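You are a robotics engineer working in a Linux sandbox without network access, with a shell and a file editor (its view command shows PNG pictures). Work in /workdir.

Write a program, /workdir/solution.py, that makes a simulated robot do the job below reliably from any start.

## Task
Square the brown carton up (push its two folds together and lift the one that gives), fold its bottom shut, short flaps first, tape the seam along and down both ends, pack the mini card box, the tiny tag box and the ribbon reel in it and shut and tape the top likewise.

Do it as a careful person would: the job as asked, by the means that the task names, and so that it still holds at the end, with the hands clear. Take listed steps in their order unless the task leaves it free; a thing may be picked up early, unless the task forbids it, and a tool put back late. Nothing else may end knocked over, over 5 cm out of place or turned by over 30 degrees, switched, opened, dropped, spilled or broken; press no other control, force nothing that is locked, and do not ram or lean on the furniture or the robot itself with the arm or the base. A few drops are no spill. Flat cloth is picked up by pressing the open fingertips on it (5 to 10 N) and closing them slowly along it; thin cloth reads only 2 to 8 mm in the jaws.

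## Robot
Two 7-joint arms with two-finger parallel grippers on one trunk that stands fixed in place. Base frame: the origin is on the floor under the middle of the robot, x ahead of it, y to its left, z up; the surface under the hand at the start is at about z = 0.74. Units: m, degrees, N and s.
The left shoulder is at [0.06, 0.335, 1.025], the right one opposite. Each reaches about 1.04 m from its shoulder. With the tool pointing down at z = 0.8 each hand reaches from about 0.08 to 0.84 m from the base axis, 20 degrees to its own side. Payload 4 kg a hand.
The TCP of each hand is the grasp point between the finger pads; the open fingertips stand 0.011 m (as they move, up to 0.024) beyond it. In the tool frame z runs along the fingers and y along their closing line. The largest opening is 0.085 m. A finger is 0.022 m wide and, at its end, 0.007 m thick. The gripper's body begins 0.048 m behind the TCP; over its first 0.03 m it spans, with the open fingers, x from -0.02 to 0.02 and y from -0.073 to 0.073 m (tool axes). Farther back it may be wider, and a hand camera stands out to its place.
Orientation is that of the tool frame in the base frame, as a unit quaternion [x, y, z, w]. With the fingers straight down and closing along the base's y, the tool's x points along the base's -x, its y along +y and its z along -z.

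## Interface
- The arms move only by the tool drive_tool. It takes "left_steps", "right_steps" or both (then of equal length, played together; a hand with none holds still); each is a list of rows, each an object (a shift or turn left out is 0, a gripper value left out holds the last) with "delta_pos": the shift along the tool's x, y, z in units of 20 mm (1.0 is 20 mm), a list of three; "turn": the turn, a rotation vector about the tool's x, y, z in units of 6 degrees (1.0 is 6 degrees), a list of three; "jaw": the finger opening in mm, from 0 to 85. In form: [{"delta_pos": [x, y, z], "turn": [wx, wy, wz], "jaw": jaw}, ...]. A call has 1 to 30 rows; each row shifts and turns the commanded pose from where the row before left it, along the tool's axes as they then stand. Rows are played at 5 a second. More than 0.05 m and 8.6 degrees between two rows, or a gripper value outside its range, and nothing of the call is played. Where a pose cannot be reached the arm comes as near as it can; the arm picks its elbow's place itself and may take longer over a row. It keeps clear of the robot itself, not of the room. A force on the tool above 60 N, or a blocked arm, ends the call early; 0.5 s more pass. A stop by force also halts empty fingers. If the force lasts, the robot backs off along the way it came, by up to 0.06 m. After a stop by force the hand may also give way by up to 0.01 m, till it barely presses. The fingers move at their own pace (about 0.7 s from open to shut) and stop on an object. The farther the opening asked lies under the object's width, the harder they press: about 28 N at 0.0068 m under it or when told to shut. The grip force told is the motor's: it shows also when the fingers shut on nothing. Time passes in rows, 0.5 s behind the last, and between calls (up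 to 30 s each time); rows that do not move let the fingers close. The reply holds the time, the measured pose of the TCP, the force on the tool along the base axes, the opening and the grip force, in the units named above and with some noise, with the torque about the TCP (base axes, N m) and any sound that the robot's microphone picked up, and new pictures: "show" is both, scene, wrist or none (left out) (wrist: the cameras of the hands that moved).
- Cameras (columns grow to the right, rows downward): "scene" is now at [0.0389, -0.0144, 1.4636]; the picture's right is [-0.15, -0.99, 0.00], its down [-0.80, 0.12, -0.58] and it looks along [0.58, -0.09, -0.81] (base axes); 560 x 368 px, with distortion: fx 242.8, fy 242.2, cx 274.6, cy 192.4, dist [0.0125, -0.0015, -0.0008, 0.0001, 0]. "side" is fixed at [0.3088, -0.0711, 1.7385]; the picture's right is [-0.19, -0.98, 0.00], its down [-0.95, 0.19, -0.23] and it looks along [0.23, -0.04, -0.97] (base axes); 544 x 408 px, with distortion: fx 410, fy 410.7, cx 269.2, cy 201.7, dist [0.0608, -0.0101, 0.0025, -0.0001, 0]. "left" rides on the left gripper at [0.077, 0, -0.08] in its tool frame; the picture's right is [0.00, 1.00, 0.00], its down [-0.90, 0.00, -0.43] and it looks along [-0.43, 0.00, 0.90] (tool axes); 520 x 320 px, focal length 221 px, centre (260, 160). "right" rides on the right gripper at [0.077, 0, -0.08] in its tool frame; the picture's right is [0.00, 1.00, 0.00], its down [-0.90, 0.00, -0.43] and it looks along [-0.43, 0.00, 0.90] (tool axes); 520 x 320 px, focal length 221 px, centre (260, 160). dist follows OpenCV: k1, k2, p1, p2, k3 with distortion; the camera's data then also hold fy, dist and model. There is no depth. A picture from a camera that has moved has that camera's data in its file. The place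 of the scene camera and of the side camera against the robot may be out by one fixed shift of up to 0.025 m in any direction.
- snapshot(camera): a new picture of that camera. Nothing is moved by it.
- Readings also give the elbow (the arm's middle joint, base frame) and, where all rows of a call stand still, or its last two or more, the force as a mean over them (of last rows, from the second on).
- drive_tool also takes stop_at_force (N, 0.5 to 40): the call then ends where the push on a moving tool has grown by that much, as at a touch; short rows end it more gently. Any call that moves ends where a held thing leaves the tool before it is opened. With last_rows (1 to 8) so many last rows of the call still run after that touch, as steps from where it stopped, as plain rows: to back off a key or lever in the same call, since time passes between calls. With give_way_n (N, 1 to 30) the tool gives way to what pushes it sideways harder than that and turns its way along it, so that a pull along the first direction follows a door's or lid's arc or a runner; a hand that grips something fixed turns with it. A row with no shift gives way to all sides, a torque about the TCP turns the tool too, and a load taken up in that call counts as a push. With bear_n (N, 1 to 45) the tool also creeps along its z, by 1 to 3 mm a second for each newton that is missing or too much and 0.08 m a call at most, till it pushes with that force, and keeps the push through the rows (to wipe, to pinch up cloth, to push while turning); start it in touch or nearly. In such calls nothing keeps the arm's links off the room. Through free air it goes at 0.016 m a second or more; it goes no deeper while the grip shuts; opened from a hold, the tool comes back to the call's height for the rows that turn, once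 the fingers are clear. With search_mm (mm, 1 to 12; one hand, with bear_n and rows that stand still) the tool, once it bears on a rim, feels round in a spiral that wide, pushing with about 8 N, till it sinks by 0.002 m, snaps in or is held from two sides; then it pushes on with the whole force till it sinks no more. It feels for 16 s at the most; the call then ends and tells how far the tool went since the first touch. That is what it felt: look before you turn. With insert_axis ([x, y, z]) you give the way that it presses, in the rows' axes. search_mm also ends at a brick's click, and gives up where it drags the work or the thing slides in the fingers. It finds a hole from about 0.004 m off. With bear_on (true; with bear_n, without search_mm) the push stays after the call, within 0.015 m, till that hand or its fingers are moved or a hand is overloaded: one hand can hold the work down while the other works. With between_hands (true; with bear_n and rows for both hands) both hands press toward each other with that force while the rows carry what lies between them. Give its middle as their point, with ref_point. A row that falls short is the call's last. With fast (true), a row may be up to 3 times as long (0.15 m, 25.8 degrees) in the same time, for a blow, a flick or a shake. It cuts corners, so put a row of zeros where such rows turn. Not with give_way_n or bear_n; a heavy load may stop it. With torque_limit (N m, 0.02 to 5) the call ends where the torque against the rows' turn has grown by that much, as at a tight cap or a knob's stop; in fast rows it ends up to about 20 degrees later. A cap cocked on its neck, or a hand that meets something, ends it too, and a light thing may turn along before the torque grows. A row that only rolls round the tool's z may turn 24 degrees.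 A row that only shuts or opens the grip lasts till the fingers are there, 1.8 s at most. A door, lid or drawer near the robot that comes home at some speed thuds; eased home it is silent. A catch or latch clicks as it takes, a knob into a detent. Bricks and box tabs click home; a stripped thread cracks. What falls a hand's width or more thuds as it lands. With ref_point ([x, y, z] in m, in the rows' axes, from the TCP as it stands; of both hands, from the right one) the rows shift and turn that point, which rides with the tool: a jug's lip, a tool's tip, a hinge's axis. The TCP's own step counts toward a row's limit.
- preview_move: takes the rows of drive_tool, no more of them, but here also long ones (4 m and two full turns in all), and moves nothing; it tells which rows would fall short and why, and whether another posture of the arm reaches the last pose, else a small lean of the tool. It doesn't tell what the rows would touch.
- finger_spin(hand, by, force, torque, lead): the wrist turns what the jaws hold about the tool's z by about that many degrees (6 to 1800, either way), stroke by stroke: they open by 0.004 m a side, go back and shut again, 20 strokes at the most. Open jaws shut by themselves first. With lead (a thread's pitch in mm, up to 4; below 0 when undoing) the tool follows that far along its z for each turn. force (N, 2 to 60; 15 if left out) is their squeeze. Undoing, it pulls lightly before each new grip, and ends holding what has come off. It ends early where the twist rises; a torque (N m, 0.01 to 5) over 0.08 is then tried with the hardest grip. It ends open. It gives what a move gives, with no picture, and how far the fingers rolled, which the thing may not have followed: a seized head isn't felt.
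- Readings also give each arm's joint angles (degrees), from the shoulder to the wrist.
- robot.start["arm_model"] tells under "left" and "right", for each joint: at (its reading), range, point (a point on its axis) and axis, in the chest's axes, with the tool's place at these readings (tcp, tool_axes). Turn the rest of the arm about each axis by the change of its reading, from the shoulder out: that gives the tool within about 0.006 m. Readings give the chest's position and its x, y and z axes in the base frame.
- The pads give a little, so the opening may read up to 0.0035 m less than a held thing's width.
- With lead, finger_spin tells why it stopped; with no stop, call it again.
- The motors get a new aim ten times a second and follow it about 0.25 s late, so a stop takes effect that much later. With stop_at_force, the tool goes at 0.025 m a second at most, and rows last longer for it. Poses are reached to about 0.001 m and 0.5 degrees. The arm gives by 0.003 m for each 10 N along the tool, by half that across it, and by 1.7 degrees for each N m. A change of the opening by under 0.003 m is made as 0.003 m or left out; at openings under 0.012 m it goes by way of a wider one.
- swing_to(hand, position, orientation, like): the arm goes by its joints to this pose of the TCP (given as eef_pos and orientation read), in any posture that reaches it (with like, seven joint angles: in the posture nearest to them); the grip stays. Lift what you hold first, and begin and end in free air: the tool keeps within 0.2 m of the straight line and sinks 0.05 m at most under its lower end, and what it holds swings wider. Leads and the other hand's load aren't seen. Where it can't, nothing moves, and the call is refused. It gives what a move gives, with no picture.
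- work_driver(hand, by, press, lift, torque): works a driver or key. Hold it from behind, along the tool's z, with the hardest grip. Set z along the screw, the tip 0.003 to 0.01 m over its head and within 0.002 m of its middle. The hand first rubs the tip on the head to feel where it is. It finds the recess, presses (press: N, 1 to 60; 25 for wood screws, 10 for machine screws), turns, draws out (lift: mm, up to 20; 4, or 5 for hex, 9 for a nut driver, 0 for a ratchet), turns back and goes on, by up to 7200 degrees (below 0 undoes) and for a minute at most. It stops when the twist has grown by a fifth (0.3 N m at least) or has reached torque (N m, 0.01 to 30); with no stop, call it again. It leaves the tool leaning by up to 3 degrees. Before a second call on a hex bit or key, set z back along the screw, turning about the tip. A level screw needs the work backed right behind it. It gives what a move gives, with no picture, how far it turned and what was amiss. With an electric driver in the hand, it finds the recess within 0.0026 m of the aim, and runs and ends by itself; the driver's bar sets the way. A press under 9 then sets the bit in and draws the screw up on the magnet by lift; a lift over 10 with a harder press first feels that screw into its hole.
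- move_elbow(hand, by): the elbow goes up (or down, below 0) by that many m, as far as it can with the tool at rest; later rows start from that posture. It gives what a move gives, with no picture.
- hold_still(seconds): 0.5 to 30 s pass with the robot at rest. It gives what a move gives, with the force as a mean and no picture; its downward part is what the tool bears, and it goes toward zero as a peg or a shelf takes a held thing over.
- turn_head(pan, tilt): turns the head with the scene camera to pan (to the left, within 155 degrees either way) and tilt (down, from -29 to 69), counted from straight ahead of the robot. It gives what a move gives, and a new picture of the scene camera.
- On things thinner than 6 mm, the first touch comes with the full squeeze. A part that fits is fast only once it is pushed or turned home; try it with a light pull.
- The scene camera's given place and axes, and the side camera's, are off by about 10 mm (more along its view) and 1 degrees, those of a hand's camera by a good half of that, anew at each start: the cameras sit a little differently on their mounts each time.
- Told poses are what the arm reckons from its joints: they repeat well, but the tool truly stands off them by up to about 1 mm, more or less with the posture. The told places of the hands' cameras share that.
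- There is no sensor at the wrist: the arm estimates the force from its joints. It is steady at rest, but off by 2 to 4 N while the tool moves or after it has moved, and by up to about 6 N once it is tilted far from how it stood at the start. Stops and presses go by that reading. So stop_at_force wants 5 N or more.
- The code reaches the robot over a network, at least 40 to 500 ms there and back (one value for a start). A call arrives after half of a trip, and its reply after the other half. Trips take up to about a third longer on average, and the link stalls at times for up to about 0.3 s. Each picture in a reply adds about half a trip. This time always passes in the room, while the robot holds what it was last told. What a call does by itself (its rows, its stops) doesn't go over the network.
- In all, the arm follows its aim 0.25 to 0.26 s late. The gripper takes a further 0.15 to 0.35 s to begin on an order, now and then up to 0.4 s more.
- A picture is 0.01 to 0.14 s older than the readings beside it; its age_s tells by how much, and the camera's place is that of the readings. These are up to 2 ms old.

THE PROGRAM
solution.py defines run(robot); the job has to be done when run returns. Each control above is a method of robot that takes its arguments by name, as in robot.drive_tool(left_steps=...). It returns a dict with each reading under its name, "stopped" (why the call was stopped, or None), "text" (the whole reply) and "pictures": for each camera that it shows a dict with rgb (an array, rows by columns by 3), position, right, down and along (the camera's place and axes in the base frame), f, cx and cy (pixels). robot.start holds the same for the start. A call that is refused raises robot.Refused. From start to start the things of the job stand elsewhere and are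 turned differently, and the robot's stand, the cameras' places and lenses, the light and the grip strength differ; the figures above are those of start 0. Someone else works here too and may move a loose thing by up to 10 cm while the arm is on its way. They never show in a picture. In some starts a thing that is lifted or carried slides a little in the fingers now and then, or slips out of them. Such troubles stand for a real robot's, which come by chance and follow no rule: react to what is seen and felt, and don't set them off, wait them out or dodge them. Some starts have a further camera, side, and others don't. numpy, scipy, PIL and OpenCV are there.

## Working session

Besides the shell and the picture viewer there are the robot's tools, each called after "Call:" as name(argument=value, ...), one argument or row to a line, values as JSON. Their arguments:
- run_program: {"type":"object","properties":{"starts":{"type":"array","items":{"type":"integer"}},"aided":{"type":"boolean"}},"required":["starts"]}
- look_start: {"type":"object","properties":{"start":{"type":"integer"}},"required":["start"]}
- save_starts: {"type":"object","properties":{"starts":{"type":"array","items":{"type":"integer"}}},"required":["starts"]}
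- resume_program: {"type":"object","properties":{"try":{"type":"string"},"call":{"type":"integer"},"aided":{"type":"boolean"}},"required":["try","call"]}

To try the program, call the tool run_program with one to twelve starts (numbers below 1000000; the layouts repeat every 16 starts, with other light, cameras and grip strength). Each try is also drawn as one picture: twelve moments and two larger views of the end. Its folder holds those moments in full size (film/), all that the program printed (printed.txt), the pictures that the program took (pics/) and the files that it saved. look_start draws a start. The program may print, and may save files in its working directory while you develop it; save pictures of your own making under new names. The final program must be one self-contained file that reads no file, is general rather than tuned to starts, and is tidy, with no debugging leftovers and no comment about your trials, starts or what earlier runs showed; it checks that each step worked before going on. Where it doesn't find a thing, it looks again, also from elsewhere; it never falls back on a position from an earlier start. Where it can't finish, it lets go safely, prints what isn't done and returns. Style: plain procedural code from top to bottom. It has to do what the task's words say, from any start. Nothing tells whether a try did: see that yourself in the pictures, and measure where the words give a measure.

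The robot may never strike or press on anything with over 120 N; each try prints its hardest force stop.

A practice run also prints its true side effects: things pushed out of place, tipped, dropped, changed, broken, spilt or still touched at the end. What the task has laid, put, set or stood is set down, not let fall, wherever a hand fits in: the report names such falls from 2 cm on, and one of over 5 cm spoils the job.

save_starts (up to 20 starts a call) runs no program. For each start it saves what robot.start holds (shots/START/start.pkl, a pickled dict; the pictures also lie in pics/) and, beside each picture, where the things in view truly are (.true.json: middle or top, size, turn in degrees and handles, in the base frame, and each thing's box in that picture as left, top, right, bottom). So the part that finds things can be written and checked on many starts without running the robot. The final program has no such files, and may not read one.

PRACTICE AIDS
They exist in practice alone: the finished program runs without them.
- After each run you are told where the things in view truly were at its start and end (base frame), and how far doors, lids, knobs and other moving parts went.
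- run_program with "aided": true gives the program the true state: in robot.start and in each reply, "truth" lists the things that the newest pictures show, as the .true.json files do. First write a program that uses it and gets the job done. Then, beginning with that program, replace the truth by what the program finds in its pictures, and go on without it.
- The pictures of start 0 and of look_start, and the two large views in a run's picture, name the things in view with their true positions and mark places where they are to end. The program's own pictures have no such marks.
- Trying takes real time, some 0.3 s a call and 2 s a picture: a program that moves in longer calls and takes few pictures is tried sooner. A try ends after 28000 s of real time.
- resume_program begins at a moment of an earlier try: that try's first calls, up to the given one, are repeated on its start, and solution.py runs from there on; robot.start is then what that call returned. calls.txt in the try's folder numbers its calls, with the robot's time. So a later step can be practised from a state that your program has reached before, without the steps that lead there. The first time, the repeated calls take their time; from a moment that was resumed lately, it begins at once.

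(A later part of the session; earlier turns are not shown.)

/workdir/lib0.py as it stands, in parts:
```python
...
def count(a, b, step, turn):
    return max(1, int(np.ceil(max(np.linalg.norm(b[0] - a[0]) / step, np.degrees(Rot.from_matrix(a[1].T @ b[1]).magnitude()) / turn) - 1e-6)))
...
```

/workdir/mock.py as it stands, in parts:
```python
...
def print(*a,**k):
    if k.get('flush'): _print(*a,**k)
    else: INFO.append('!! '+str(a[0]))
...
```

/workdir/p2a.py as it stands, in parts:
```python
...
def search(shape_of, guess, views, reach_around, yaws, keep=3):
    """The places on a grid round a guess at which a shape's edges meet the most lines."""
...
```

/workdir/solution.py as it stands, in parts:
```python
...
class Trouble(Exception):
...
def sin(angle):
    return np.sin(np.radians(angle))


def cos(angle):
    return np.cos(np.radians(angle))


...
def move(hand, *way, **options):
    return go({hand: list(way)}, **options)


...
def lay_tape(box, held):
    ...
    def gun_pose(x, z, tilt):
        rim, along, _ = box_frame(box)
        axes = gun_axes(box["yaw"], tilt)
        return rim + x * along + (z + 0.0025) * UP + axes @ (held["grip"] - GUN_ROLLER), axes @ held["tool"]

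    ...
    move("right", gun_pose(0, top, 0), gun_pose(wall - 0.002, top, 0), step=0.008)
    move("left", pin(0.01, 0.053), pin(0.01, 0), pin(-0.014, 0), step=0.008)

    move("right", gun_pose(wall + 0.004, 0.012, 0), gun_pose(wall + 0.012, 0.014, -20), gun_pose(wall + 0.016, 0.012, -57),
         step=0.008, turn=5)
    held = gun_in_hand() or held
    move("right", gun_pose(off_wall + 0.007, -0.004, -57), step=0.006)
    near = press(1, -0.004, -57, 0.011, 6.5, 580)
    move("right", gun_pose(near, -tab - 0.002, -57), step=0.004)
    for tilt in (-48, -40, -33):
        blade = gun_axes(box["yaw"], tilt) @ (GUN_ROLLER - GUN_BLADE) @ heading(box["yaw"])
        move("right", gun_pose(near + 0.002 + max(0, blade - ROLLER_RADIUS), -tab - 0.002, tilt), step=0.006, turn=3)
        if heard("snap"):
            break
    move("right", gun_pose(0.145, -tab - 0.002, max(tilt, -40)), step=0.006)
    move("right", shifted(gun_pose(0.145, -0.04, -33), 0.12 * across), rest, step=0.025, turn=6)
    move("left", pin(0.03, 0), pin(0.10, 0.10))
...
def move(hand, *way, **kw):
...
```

```bash
cd /workdir && cat > tmp/sn.py <<'EOF'
import re,glob,sys,collections
C=collections.Counter(); E=collections.defaultdict(list)
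for f in sorted(glob.glob('runs/054_*/log.txt')):
    L=open(f).read().split('\n'); n=0
    for i,l in enumerate(L):
        m=re.search(r'lay_tape:(\d+) (\w) .*? e \[(.*?)\].*F \[(.*?)\]',l)
        if m:
            ln=int(m[1]); e=[int(x) for x in m[3].split()]; F=[int(x) for x in m[4].split()]
            if ln in (1776,1792,1795,1797,1791): E[ln].append((e[2],F[2]))
            if ln==1807:
                n+=1
                if 'snap' in L[i+1]: C[n]+=1; n=0
            elif n: C['none']+=1; n=0
print(C)
for k,v in sorted(E.items()): print(k,'ez',sorted(a for a,b in v),'\n  Fz',sorted(b for a,b in v))
EOF
python3 tmp/sn.py; cat ed2.py rs.py; sed -n 1,60p mock.py
```

```text
Counter({2: 23, 'none': 1})
1776 ez [8, 8, 9, 9, 9, 9, 9, 9, 9, 9, 9, 9, 9, 10, 10, 10, 10, 10, 10, 10, 10, 10, 10, 10, 10, 10] 
  Fz [10, 10, 10, 11, 11, 11, 11, 12, 12, 12, 12, 12, 12, 12, 12, 12, 12, 13, 13, 14, 15, 15, 15, 15, 16, 17]
1791 ez [1, 2, 2, 2, 2, 3, 3, 3, 3, 3, 3, 3, 3, 3, 3, 3, 3, 3, 3, 3, 3, 4, 4, 4] 
  Fz [-2, -1, 1, 1, 1, 1, 2, 2, 2, 2, 2, 2, 2, 2, 3, 3, 3, 3, 3, 4, 4, 4, 5, 5]
1792 ez [2, 3, 3, 3, 3, 3, 3, 3, 3, 3, 3, 3, 3, 3, 3, 4, 4, 4, 4, 4, 4, 4, 4, 4] 
  Fz [0, 1, 1, 2, 3, 3, 3, 3, 3, 4, 4, 4, 4, 4, 5, 5, 5, 6, 6, 6, 6, 7, 7, 8]
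1795 ez [8, 9, 9, 9, 9, 9, 9, 9, 9, 9, 9, 9, 9, 9, 9, 9, 10, 10, 10, 10, 10, 10, 10, 10] 
  Fz [9, 12, 12, 12, 13, 13, 13, 13, 13, 13, 14, 14, 14, 15, 15, 15, 15, 16, 16, 17, 18, 18, 18, 19]
1797 ez [9, 10, 11, 11, 11, 11, 11, 11, 11, 11, 11, 11, 11, 11, 11, 11, 11, 11, 11, 11, 12, 12, 12, 12] 
  Fz [9, 11, 11, 12, 12, 12, 12, 13, 13, 14, 14, 14, 14, 15, 15, 16, 16, 17, 17, 17, 17, 18, 18, 20]
import re
def rep(f,a,b):
    s=open(f).read(); assert s.count(a)==1,(f,a[:60],s.count(a)); open(f,'w').write(s.replace(a,b))
def repfn(f,name,new):
    s=open(f).read(); m=re.search(r'^def %s\(.*?\n(?=\n\n(?:def |# |@)|\Z)'%name,s,re.S|re.M); assert m,name
    end=m.end()+(2 if not new else 0); open(f,'w').write(s[:m.start()]+new.lstrip('\n')+s[end:])
#!/usr/bin/env python3
"""rs.py RUN STATE_N codefile|code : builds solution.py that goes on from a saved state"""
import sys, os, base64, zlib
run, n, code = sys.argv[1:4]
if os.path.exists(code): code = open(code).read()
blob = base64.b64encode(zlib.compress(open(f'runs/{run}/state_{n}.pkl', 'rb').read())).decode()
src = ''.join(open(f).read() for f in ('p1_move.py', 'p2a.py', 'p2b.py', 'p3_job.py', 'devlog.py'))
src += f'''

import base64, zlib
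BLOB = {blob!r}
def peek(tag=''):
    snapshot('scene'); PICS.clear(); t = true_box(state['box'])
    print('>> peek', tag, '#%d' % state['calls'], t['centre'][:2].round(3), 'y%.1f a%.1f z%.3f r%.0f' % (t['yaw'], t['angle'], t['z'], t['roll']), true_flaps(), 'L', reading('left', 'force').round(1), 'R', reading('right', 'force').round(1))
def _run(robot):
    state.clear(); state.update(pickle.loads(zlib.decompress(base64.b64decode(BLOB))))
    state.update(robot=robot, readings=dict(robot.start))
    note(robot.hold_still(seconds=0.5))
    state['aim'] = {{hand: measured(hand) for hand in HANDS}}
    exec({code!r}, globals())
'''
open('solution.py', 'w').write(src)
import sys, pickle, json, numpy as np
from multiprocessing import Pool
exec(open('vdev.py').read()); cv2.setNumThreads(1); exec(open('clr.py').read())
def layout(s):
    th={}
    for c in ['scene','side','left','right']:
        try: j=json.load(open(f'shots/{s}/pics/000_{c}.true.json'))
        except Exception as e: continue
        for t in j['things']: th[t['name']]=t
    return th
def where():
    f=sys._getframe(); names=[]
    while f:
        if f.f_code.co_filename[:1]=='p' and f.f_code.co_name not in('go','move','move_both','swing','run','persist','approach','square_carton','pack_things','fold_flaps','tape_seam','square'): names.append(f.f_code.co_name)
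        f=f.f_back
    return '.'.join(n for n in names[::-1] if n!='shut_and_tape')
class Robot:
    class Refused(Exception): pass
    def __init__(s,start):
        s.start=start; s.q={h:vec(*start[h+'_joint angles']) for h in HANDS}; s.gap={h:85 for h in HANDS}; s.t=0; s.low={}; s.near={}; s.swings=[]
        s.p={h:(vec(*start[h+'_eef_pos']),Rotation.from_quat(start[h+'_orientation']).as_matrix()) for h in HANDS}
    def reply(s):
        r={'stopped':None,'text':'','time':s.t}
        for h in HANDS: r.update({h+'_eef_pos':s.p[h][0],h+'_orientation':Rotation.from_matrix(s.p[h][1]).as_quat(),h+'_joint angles':s.q[h],h+'_finger_gap':s.gap[h]/1000,h+'_force':[0,0,0],h+'_ft_torque':[0,0,0]})
        return r
    def drive_tool(s,**kw):
        for i in range(30):
          for h in HANDS:
            for r in kw.get(h+'_steps',[])[i:i+1]:
                p,R=s.p[h]; s.p[h]=(p+R@vec(*r['delta_pos'])*.02,R@Rotation.from_rotvec(np.radians(vec(*r['turn'])*6)).as_matrix())
                if 'jaw' in r: s.gap[h]=22 if (r['jaw'] in(0,19) and 'take_gun' in where()) else sys._getframe(4).f_locals['width'] if 'turn_gun.grip' in where() else r['jaw']+4.5 if 'grip' in where() else r['jaw']
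                q=inverse(h,s.p[h],s.q[h]); a=state['arms'][h]; k=where()+':'+h[0]
                if q is None:
                    s.low[k]=(-1,0); len(sys.argv)>1 and INFO.append("\n"+str((k,round(s.t),s.p[h][0].round(2),s.p[h][1][:,2].round(2),s.q[h].round()))); f=postures(h,s.p[h]); q=f[0] if f else s.q[h]
                else:
                    m=np.minimum(q-a['low'],a['high']-q); s.low[k]=min(s.low.get(k,(99,0)),(int(m.min()),int(m.argmin())+1))
                if np.abs(q-s.q[h]).max()>20 and 'reach' not in k: s.low[k+'~']=min(s.low.get(k+'~',(0,0)),(-int(np.abs(q-s.q[h]).max()),int(np.abs(q-s.q[h]).argmax())+1))
                s.q[h]=q
                if i%3==0 and (h=='right' or 'right_steps' not in kw): s.near[k[:-2]]=min(s.near.get(k[:-2],(9,)),arm_gap(s.q['left'],s.q['right']))
        s.t+=.2*max(len(kw.get(h+'_steps',[])) for h in HANDS)+.8
        return s.reply()
    def swing_to(s,hand,position,orientation,like):
        for f in (.2,.4,.6,.8,1):
            q=dict(s.q); q[hand]=q[hand]+(vec(*like)-q[hand])*f; k=where()+'.swing'; s.near[k]=min(s.near.get(k,(9,)),arm_gap(q['left'],q['right']))
        s.t+=np.abs(vec(*like)-s.q[hand]).max()/50; s.ns=getattr(s,'ns',0)+1
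        s.q[hand]=vec(*like); s.p[hand]=(vec(*position),Rotation.from_quat(orientation).as_matrix()); s.t+=1; k=where().replace('.reach','')+':'+hand[0]; s.swings+=[k]*(s.swings[-1:]!=[k]); return s.reply()
    def hold_still(s,seconds): s.t+=seconds; return s.reply()
def thing(n): t=T['red tape gun' if n==GUN else n]; return {'name':n,'centre':at_height(t['centre'],0),'yaw':t['yaw'],'rest':(0,0),**OVER.get(n,{})}
OVER={}
def survey(*_):
    keep=state['readings']; reset(); v=views_of(shot(S),('scene',)); state['readings']=keep
    c=thing('brown carton'); flat={'stand':'lying','centre':c['centre']+.0675*heading(c['yaw']),'yaw':c['yaw'],'angle':2}
    g=search(carton_shape,flat,v,.06,[flat['yaw']],1)[0]; state['mounts']['scene'][:3]=(flat['centre']-g['centre'])@v[0]['axes']
    state['wood']={'scene':wood_tint(v)}; map_table(v[0])
    for h in HANDS: park(h)
    state['things']={n:thing(n) for n in (*ITEMS,GUN)}; state['box']=flat; sq=squaring_place(flat); B=working_place()
    INFO.append('sq %s->%s'%(np.r_[flat['centre'][:2],flat['yaw']].round(2),np.r_[sq[0][:2],sq[1]].round(2))); INFO.append('B %s %s room %.3f items %.3f'%(B[0][:2].round(2),B[1],table_room(B[0]),clearance(B[0],B[1],.1,.1,loose_things(GUN))))
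    for h in HANDS:
        for a in (-120,0,120): reach(h,[viewpoint(h,at_height(flat['centre'],TABLE),.29,a)])
        park(h)
```

```bash
cd /workdir && for f in runs/054_*/log.txt; do c=$(grep -c "lay_tape:1807" $f); [ $c != 4 ] && { echo $f $c; grep -A1 -E "lay_tape:(1803|1804|1807|1810|1811)" $f | sed -E 's/ q \[.*//; s/  +/ /g; s/\[ /[/g' | cut -c1-130 | grep -v "^--"; }; done
```

```text
runs/054_start328/log.txt 5
 #184 t617 .lay_tape:1803 r [0.255 -0.26 1.036] e [-1 0 -1] 1.3 F [-5 -3 -3] T [-0.6 0.8 -0. ] g22.7
 # TEXT heard: rip
 #185 t618 .lay_tape:1803 r [0.257 -0.258 1.036] e [-2 0 -1] 1.5 F [-5 -3 -3] T [-0.6 0.9 -0. ] g23.0
>> press 5.5
 #186 t619 .lay_tape:1803 r [0.258 -0.258 1.037] e [-1 -1 0] 1.5 F [-6 -3 -3] T [-0.5 0.9 -0.1] g23.0
>> press 5.2
 #187 t622 .lay_tape:1804 r [0.258 -0.257 0.98 ] e [-1 0 -1] 1.5 F [-4 -3 -4] T [-0.5 1. 0.1] g23.7
 # TEXT heard: rip, rip
 #188 t624 .lay_tape:1807 r [0.276 -0.245 1.003] e [-1 1 0] 0.4 F [-3 0 -4] T [-0.4 0.5 0.1] g23.7
 #189 t626 .lay_tape:1807 r [0.293 -0.234 1.02 ] e [-4 0 1] 1.0 F [-7 -5 0] T [-0.4 0.6 -0.1] g23.7
 #190 t627 .lay_tape:1807 r [0.309 -0.224 1.032] e [-5 0 2] 1.2 F [-10 -5 3] T [-0.5 0.7 -0.2] g23.7
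 #191 t629 .lay_tape:1810 r [0.277 -0.246 1.031] e [0 0 0] 0.4 F [0 1 -4] T [0. 0.3 -0.2] g22.1
 #192 t632 .lay_tape:1811 r [0.498 -0.439 1.029] e [1 1 -1] 0.7 F [0 0 -4] T [-0.1 0. 0.1] g22.1
 # TEXT heard: snap
 #435 t1328 .lay_tape:1803 r [0.266 -0.283 0.972] e [-2 -1 1] 1.4 F [-5 -4 -3] T [-0.9 1.1 0. ] g22.7
 # TEXT heard: rip
 #436 t1331 .lay_tape:1804 r [0.267 -0.283 0.916] e [-1 -2 0] 1.1 F [-4 -2 -3] T [-0.6 0.8 0.1] g23.0
 # TEXT heard: rip, snap, rip
 #437 t1333 .lay_tape:1807 r [0.285 -0.269 0.937] e [0 -1 0] 0.6 F [-2 -1 -4] T [-0.4 0.6 0.2] g23.0
 #438 t1335 .lay_tape:1807 r [0.302 -0.256 0.955] e [-2 -1 1] 0.7 F [-6 -4 -2] T [-0.4 0.6 0.1] g23.0
 # TEXT heard: snap
 #439 t1337 .lay_tape:1810 r [0.27 -0.28 0.954] e [0 0 0] 0.3 F [1 1 -5] T [-0. 0.4 -0. ] g22.4
 #440 t1340 .lay_tape:1811 r [0.497 -0.44 1.03 ] e [0 -1 0] 0.3 F [0 1 -5] T [-0. 0.1 0.2] g22.1
 #441 t1342 .lay_tape:1812 l [0.451 -0.003 0.957] e [0 0 0] 0.2 F [3 -3 -2] T [-0.1 0.4 0.1] g0.0
```

```bash
cd /workdir; for r in runs/05[0-35]_*/log.txt; do python3 - "$r" <<'EOF'
import sys,re
L=open(sys.argv[1]).read().split('\n'); out=[]
for i,l in enumerate(L):
    if 'snap' in l and 'TEXT' in l and 'rip' not in l:
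        m=re.search(r'lay_tape:(\d+) r .*? e \[(.*?)\].*F \[(.*?)\].* g([\d.]+)',L[i-1])
        if m: out.append('%s e%s F%s g%s'%(m[1][-2:],m[2].split()[0],m[3].split()[0],m[4]))
if out: print(sys.argv[1][5:17],' | '.join(out))
EOF
done; grep -E "held|== .*tape" runs/054_start328/log.txt; grep -E "lay_tape:(1798|1799|1802|1803)" runs/054_start328/log.txt | head -5| sed -E 's/  +/ /g; s/\[ /[/g' | cut -c1-170
```

```text
050_start10/ 90 e-3 F-6 g21.8 | 90 e-2 F-6 g22.6
050_start2/l 90 e-3 F-7 g22.0
050_start3/l 94 e0 F0 g22.0
050_start7/l 90 e-4 F-6 g21.9 | 90 e-1 F-6 g21.9 | 90 e-2 F-5 g21.9
052_start11/ 30 e-4 F-9 g23.7 | 30 e-3 F-10 g23.7
052_start12/ 30 e-2 F-4 g22.1 | 30 e-1 F-3 g22.1
052_start13/ 30 e-3 F-8 g23.2 | 30 e-2 F-6 g22.4
052_start14/ 34 e0 F0 g22.0 | 30 e-3 F-9 g23.6
052_start5/l 30 e-3 F-5 g22.9
052_start6/l 30 e-1 F-6 g22.0
052_start8/l 30 e-2 F-5 g22.0 | 30 e-3 F-7 g22.4 | 30 e-2 F-7 g22.0
052_start9/l 30 e-2 F-7 g22.0
053_start0/l 90 e-2 F-4 g22.4
053_start1/l 90 e-3 F-7 g22.1
053_start10/ 90 e-2 F-5 g21.8
053_start15/ 90 e-2 F-6 g22.4 | 90 e-3 F-9 g22.4
053_start2/l 90 e0 F-2 g22.0 | 90 e0 F-5 g22.0
053_start3/l 90 e-2 F-4 g23.2
053_start4/l 90 e-4 F-6 g22.1
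053_start6/l 90 e-1 F-5 g22.0
053_start8/l 90 e-2 F-6 g22.0
053_start9/l 90 e-3 F-9 g22.0
055_start400 03 e-1 F-6 g23.6 | 03 e-3 F-8 g23.6
055_start401 03 e-2 F-5 g23.2 | 03 e-1 F2 g22.5
055_start403 03 e-2 F-3 g22.3 | 03 e-1 F-3 g22.0
055_start404 99 e0 F2 g22.1
055_start405 03 e-1 F-5 g21.8 | 03 e-2 F-6 g21.8
055_start406 03 e-1 F-3 g22.0 | 03 e-3 F-8 g22.0
055_start407 03 e0 F-2 g22.0
055_start410 03 e-1 F-8 g23.6 | 03 e-3 F-10 g23.2
055_start413 03 e-1 F-7 g24.0 | 03 e-2 F-10 g23.7
>> == #149 t526 tape_seam
>> #161 held s0.36 [-62. -17.  -1.] 39 
>> #170 held s0.38 [-62. -17.  -0.] 38 
>> #182 held s0.40 [-62. -17.  -1.] 38 
>> == #397 t1225 tape_seam
>> #409 held s0.35 [-63. -17.   0.] 39 
>> #419 held s0.37 [-62. -17.   1.] 39 
>> #432 held s0.40 [-62. -17.  -0.] 38 
 #181 t613 .lay_tape:1799 r [0.244 -0.268 1.052] e [0 0 -1] 0.3 F [0 1 -4] T [-0.2 0.3 -0. ] g22.1 q [-102 38 -71 130 -27 74 11]
 #183 t616 .lay_tape:1802 r [0.242 -0.269 1.036] e [0 0 -1] 0.4 F [0 0 -3] T [-0.3 0.2 0.1] g22.1 q [-100 40 -69 131 -25 71 12]
 #184 t617 .lay_tape:1803 r [0.255 -0.26 1.036] e [-1 0 -1] 1.3 F [-5 -3 -3] T [-0.6 0.8 -0. ] g22.7 q [-96 39 -69 130 -27 69 10]
 #185 t618 .lay_tape:1803 r [0.257 -0.258 1.036] e [-2 0 -1] 1.5 F [-5 -3 -3] T [-0.6 0.9 -0. ] g23.0 q [-96 39 -69 130 -27 69 10]
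 #186 t619 .lay_tape:1803 r [0.258 -0.258 1.037] e [-1 -1 0] 1.5 F [-6 -3 -3] T [-0.5 0.9 -0.1] g23.0 q [-96 39 -68 130 -28 69 10]
```

```bash
cd /workdir && for r in 050_start3 052_start14; do echo == $r; n=$(grep -n -B1 "snap" runs/$r/log.txt | grep -E "lay_tape:[0-9]+[39]4 " | head -1 | cut -d- -f1); sed -n "$((n-15)),$((n+1))p" runs/$r/log.txt | sed -E 's/ q \[.*//; s/  +/ /g; s/\[ /[/g' | cut -c1-150; done; grep -h "held s" runs/05[0-5]_*/log.txt | sed -E 's/.*\] ([0-9]+).*/\1/' | sort -n | uniq -c | tr '\n' ';'
```

```text
== 050_start3
>> #370 held s0.41 [-61. -17. -2.] 34 e [-0. 2. 0.]
 #371 t1107 .lay_tape:1585 r [0.246 -0.32 1.035] e [1 0 -1] 0.3 F [2 -4 -4] T [0.6 0.2 0.1] g22.0
 #372 t1108 .lay_tape:1586 r [0.261 -0.312 1.034] e [-1 1 -2] 0.7 F [-2 -6 -4] T [0.1 0.5 0.1] g22.8
 # TEXT heard: rip
>> press 3.9
 #373 t1109 .lay_tape:1586 r [0.263 -0.311 1.035] e [-2 0 -1] 0.9 F [-4 -6 -4] T [0.2 0.6 -0. ] g22.8
>> press 4.3
 #374 t1110 .lay_tape:1586 r [0.266 -0.31 1.035] e [-2 0 -2] 1.1 F [-4 -6 -4] T [0.2 0.7 -0. ] g23.2
>> press 5.2
 #375 t1113 .lay_tape:1587 r [0.266 -0.309 0.978] e [-1 1 -2] 0.9 F [-2 -4 -3] T [-0. 0.7 0.5] g23.6
 # TEXT heard: rip
 #376 t1115 .lay_tape:1590 r [0.286 -0.301 1. ] e [-1 1 -2] 0.2 F [0 -3 -6] T [0.4 0. -0.2] g23.6
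 #377 t1116 .lay_tape:1590 r [0.305 -0.292 1.018] e [-3 0 -1] 0.4 F [-7 -5 -3] T [0.2 0.3 -0.3] g23.6
 #378 t1118 .lay_tape:1590 r [0.321 -0.284 1.03 ] e [-4 0 0] 0.8 F [-8 -8 0] T [0.2 0.8 -0.4] g23.6
 #379 t1120 .lay_tape:1593 r [0.283 -0.302 1.028] e [-1 0 -2] 0.4 F [4 -4 -4] T [0.7 0.5 0.3] g22.0
 #380 t1123 .lay_tape:1594 r [0.42 -0.44 1.117] e [0 0 -3] 0.9 F [0 -4 -4] T [0.6 -0. -0.1] g22.0
 # TEXT heard: snap
== 052_start14
>> #209 held s0.39 [-61. -18. -5.] 32 e [-1. 1. -1.]
 #210 t690 .lay_tape:1725 r [0.248 -0.295 1.034] e [0 1 -1] 0.2 F [0 -1 -3] T [-0.2 0.5 -0.1] g22.0
 #211 t692 .lay_tape:1726 r [0.262 -0.288 1.034] e [-2 1 -2] 1.1 F [-6 -3 -2] T [-0.4 1.2 -0.2] g23.2
 # TEXT heard: rip
>> press 5.2
 #212 t692 .lay_tape:1726 r [0.264 -0.288 1.034] e [-2 0 -2] 1.2 F [-6 -3 -2] T [-0.3 1.2 -0.2] g23.6
>> press 5.2
 #213 t693 .lay_tape:1726 r [0.265 -0.288 1.034] e [-2 1 -2] 1.2 F [-6 -4 -2] T [-0.3 1.2 -0.1] g23.6
>> press 5.3
 #214 t696 .lay_tape:1727 r [0.266 -0.288 0.978] e [-2 0 -2] 1.2 F [-3 -2 -2] T [-0.4 1.2 0.1] g24.0
 # TEXT heard: rip
 #215 t698 .lay_tape:1730 r [0.287 -0.28 1. ] e [0 0 -1] 0.4 F [-2 -2 -4] T [-0.1 0.9 -0.1] g24.4
 #216 t700 .lay_tape:1730 r [0.305 -0.272 1.018] e [-3 0 0] 0.8 F [-8 -5 0] T [-0. 1. -0.2] g24.4
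 #217 t702 .lay_tape:1730 r [0.322 -0.265 1.03 ] e [-4 0 1] 1.1 F [-9 -5 4] T [-0.4 1.2 -0.1] g24.4
 #218 t704 .lay_tape:1733 r [0.286 -0.28 1.028] e [0 0 -2] 0.5 F [1 -1 -4] T [0.2 0.4 -0. ] g22.0
 #219 t707 .lay_tape:1734 r [0.51 -0.48 1.029] e [0 0 -2] 0.8 F [0 0 -5] T [0.2 0.2 -0.2] g22.0
 # TEXT heard: snap
      1 >> #171 held s0.15 None ;     14 30;     61 31;     71 32;     31 33;      7 34;     24 35;     19 36;      3 37;      3 38;      3 39;
```

```bash
cd /workdir && grep -n -A32 "^def own_shape" p2a.py; ls runs/052_start14 | head -20
```

```text
165:def own_shape(name):
166-    """In its own axes: the gun (roll, hub, knob, handle, side plate), the reel (flanges, label), or a box and its lid."""
167-    if name == GUN:
168-        plate = [(-0.039, -0.032), (0.141, -0.053), (0.146, -0.048), (0.067, 0.022), (-0.039, 0.022)]
169-        return [drum(GUN_ROLL, 0.054, -0.024, 0.025), drum(GUN_ROLL, 0.037, -0.0243, 0.0253),
170-                drum(GUN_ROLL, 0.0136, 0.025, 0.029), block((-0.152, -0.027, -0.015), (-0.023, -0.006, 0.015)),
171-                prism(np.array([at_height(corner, -0.029) for corner in plate]), 0.0024 * UP)]
172-    x, y, z = vec(*ITEMS[name]) / 2
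173-    if name == REEL:
174-        return [drum((0, 0), radius, top - 0.001, top) for radius, top in ((x, 0.001 - z), (x, z), (0.02, z + 0.0003))]
175-    return [block((-x, -y, low), (x, y, high)) for low, high in ((-z, z - 0.012), (z - 0.012, z))]
176-
177-
178-def thing_pose(thing):
179-    """The middle and the axes of a thing that rests on the table."""
180-    roll, pitch = thing["rest"]
181-    axes = yawed(thing["yaw"]) @ pitched(pitch) @ about((1, 0, 0), roll)
182-    return at_height(thing["centre"], TABLE - (corners_of(own_shape(thing["name"])) @ axes[2]).min()), axes
183-
184-
185-def thing_shape(thing):
186-    return placed(own_shape(thing["name"]), *thing_pose(thing))
187-
188-
189-def lies_flat(thing):
190-    return not np.any(thing["rest"])
191-
192-
193-def faces_of(part):
194-    """The outward normals of a prism's sides and of its two ends, and a point of each."""
195-    sides = np.cross(np.roll(part[0], -1, axis=0) - part[0], part[1, 0] - part[0, 0])
196-    end = np.cross(part[0, 1] - part[0, 0], part[0, 2] - part[0, 1])
197-    normals, points = np.vstack([sides, end, end]), np.vstack([part[0], part[:, 0]])
calls.txt
dump.pkl
film
film.png
log.txt
pics
printed.txt
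solution.py
state_110.pkl
state_122.pkl
state_175.pkl
state_234.pkl
state_256.pkl
state_276.pkl
state_28.pkl
state_301.pkl
state_322.pkl
state_353.pkl
state_408.pkl
state_467.pkl
```

```bash
cd /workdir && cat > tmp/sn.py <<'EOF'
import re,glob,sys,numpy as np
rows=[]
for f in sorted(glob.glob('runs/05[0-5]_*/log.txt')):
    src=open(f.replace('log.txt','solution.py')).read().split('\n')
    ld=[i+1 for i,l in enumerate(src) if 'gun_pose(near, -' in l and 'move(' in l][0]
    L=open(f).read().split('\n'); held=''; stand=''
    def P(l):
        m=re.search(r'lay_tape:(\d+) r \[(.*?)\] e \[(.*?)\] ([\d.]+) F \[(.*?)\] T \[(.*?)\] g([\d.]+)',l)
        return m and dict(n=int(m[1]),p=np.array(m[2].split(),float),e=np.array(m[3].split(),float),a=float(m[4]),F=np.array(m[5].split(),float),g=float(m[7]))
    for i,l in enumerate(L):
        if 'held s' in l: held=re.sub(r'\s+',' ',l.split('held ')[1][6:]); 
        m=re.search(r' box (\w+) \[.*?\] y(\d+)',l)
        if m: stand,yaw=m[1],float(m[2])
        d=P(l)
        if d and d['n']==ld and (not P(L[i+1]) or P(L[i+1])['n']!=ld) and not (P(L[i+2]) and P(L[i+2])['n']==ld):
            al=np.array([np.cos(np.radians(yaw)),np.sin(np.radians(yaw)),0]); ac=np.cross([0,0,1],al)
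            seq=[];snap=None;free=None
            for j in range(i+1,i+12):
                q=P(L[j])
                if q and q['n']==ld+3: seq.append(q)
                elif q and q['n']==ld+6: free=q['F'];break
                elif 'snap' in L[j] and seq: snap=len(seq)
            if free is None: continue
            fmt=lambda q:'(%4.1f %4.1f %4.1f g%.1f)'%((q['F']-free)@al,(q['F']-free)@ac,(q['F']-free)[2],q['g'])
            rows.append((stand,snap is None,d['e'][2],'%s %s ez%2d ey%2d %s r%d %s %s | %s'%(f[5:-8].replace('_start','/').ljust(7),stand,d['e'][2],round(d['e']@ac),fmt(d),L[i+1].count('rip'),' '.join(fmt(q) for q in seq[:2]),snap,held[:34])))
for r in sorted(rows):
    if r[0]=='inv' and (r[1] or r[2]<=-1): print(r[3])
print(sum(r[0]=='inv' for r in rows),len(rows), [r[3][:8] for r in rows if r[1]])
EOF
python3 tmp/sn.py
```

```text
055/401 inv ez-3 ey 0 (11.2  0.5  1.0 g23.2) r1 ( 7.2 -1.0  0.0 g23.2) ( 9.8 -0.0  2.0 g23.2) 2 | [-61. -17. -6.] 32 e [-1. 3. -1.]
052/5   inv ez-2 ey-2 ( 7.0  1.6  2.0 g22.9) r2 ( 5.4  0.1  1.0 g22.9) ( 7.6  0.3  4.0 g22.9) 2 | [-60. -17. -5.] 33 e [-1. 3. -0.]
052/12  inv ez-1 ey 1 ( 7.6  0.3  0.0 g22.1) r2 ( 4.8  1.4 -1.0 g22.1) ( 6.7  0.7 -1.0 g22.1) 2 | [-60. -17. -4.] 33 e [-1. 3. 0.]
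052/8   inv ez-1 ey-1 ( 6.4  0.5  2.0 g22.0) r1 ( 4.2  0.8 -1.0 g22.0) ( 7.8  0.8  2.0 g22.0) 2 | [-60. -17. -7.] 32 e [-3. 3. -1.]
053/1   inv ez-1 ey-1 ( 8.2 -3.7  1.0 g22.1) r2 ( 3.7 -1.6 -1.0 g22.1) ( 7.3 -3.3  2.0 g22.1) 2 | [-59. -18. -6.] 30 e [-2. 1. -1.]
053/3   inv ez-1 ey 1 ( 5.8  0.7  2.0 g23.2) r2 ( 4.5  0.2  0.0 g23.2) ( 8.5 -0.5  1.0 g23.2) 2 | [-61. -17. -2.] 35 e [0. 3. 0.]
053/8   inv ez-1 ey 0 ( 8.9  2.4  1.0 g22.0) r2 ( 4.7  1.6  1.0 g22.0) ( 9.7  1.9  3.0 g22.0) 2 | [-60. -17. -6.] 31 e [-0. 2. -1.]
053/9   inv ez-1 ey-1 ( 5.9 -1.5  2.0 g22.0) r2 ( 4.4  2.4  2.0 g22.0) ( 7.6 -0.1  4.0 g22.0) 2 | [-62. -17. -4.] 33 e [1. 2. 1.]
054/320 inv ez-1 ey-1 ( 5.7  1.0  4.0 g23.7) r2 ( 3.2 -0.1  2.0 g23.9) ( 9.3  1.8  4.0 g23.9) 2 | [-62. -17. -2.] 35 
054/323 inv ez-1 ey-2 ( 7.1  1.5  1.0 g23.1) r2 ( 5.8  0.9 -3.0 g23.1) (10.4 -1.0  1.0 g23.5) 2 | [-60. -17. -6.] 30 
054/325 inv ez-1 ey-2 ( 5.4 -0.0  1.0 g22.1) r2 ( 2.8 -1.1  0.0 g22.1) ( 4.1 -0.6  1.0 g22.1) 2 | [-60. -17. -5.] 32 
054/327 inv ez-1 ey-1 ( 8.6  0.5  1.0 g22.0) r2 ( 5.3 -1.0  2.0 g22.0) ( 8.9 -0.8  4.0 g22.0) 2 | [-60. -17. -6.] 32 
054/329 inv ez-1 ey-1 (10.6  2.2  0.0 g22.1) r2 ( 5.0 -0.9  0.0 g22.1) ( 9.8  0.3  2.0 g22.1) 2 | [-60. -17. -6.] 31 
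055/410 inv ez-1 ey-1 ( 6.3  1.3  1.0 g23.6) r2 ( 1.8 -0.9  0.0 g23.6) ( 7.2  0.8  2.0 g23.6) 2 | [-61. -17. -5.] 31 e [-1. 4. -1.]
050/3   inv ez-2 ey-1 ( 5.5 -2.4  1.0 g23.6) r1 ( 3.2 -2.5 -2.0 g23.6) (10.5 -3.6  1.0 g23.6) None | [-61. -17. -2.] 34 e [-0. 2. 0.]
052/14  inv ez-2 ey-1 ( 4.1 -0.6  2.0 g24.0) r1 ( 3.2 -0.2  0.0 g24.4) ( 9.8  0.3  4.0 g24.4) None | [-61. -18. -5.] 32 e [-1. 1. -1.]
054/328 inv ez-1 ey-1 ( 5.5  1.3  0.0 g23.7) r2 ( 3.1 -0.7  0.0 g23.7) ( 9.1  1.4  4.0 g23.7) None | [-62. -17. -1.] 38 
055/404 inv ez 2 ey 1 (-1.8  0.8  6.0 g22.1) r0 ( 0.4  0.9  0.0 g22.1) ( 0.9 -0.4  0.0 g22.1) None | [-60. -17. -7.] 31 e [-1. 3. -0.]
46 74 ['050/3   ', '052/14  ', '054/328 ', '055/404 ']
```

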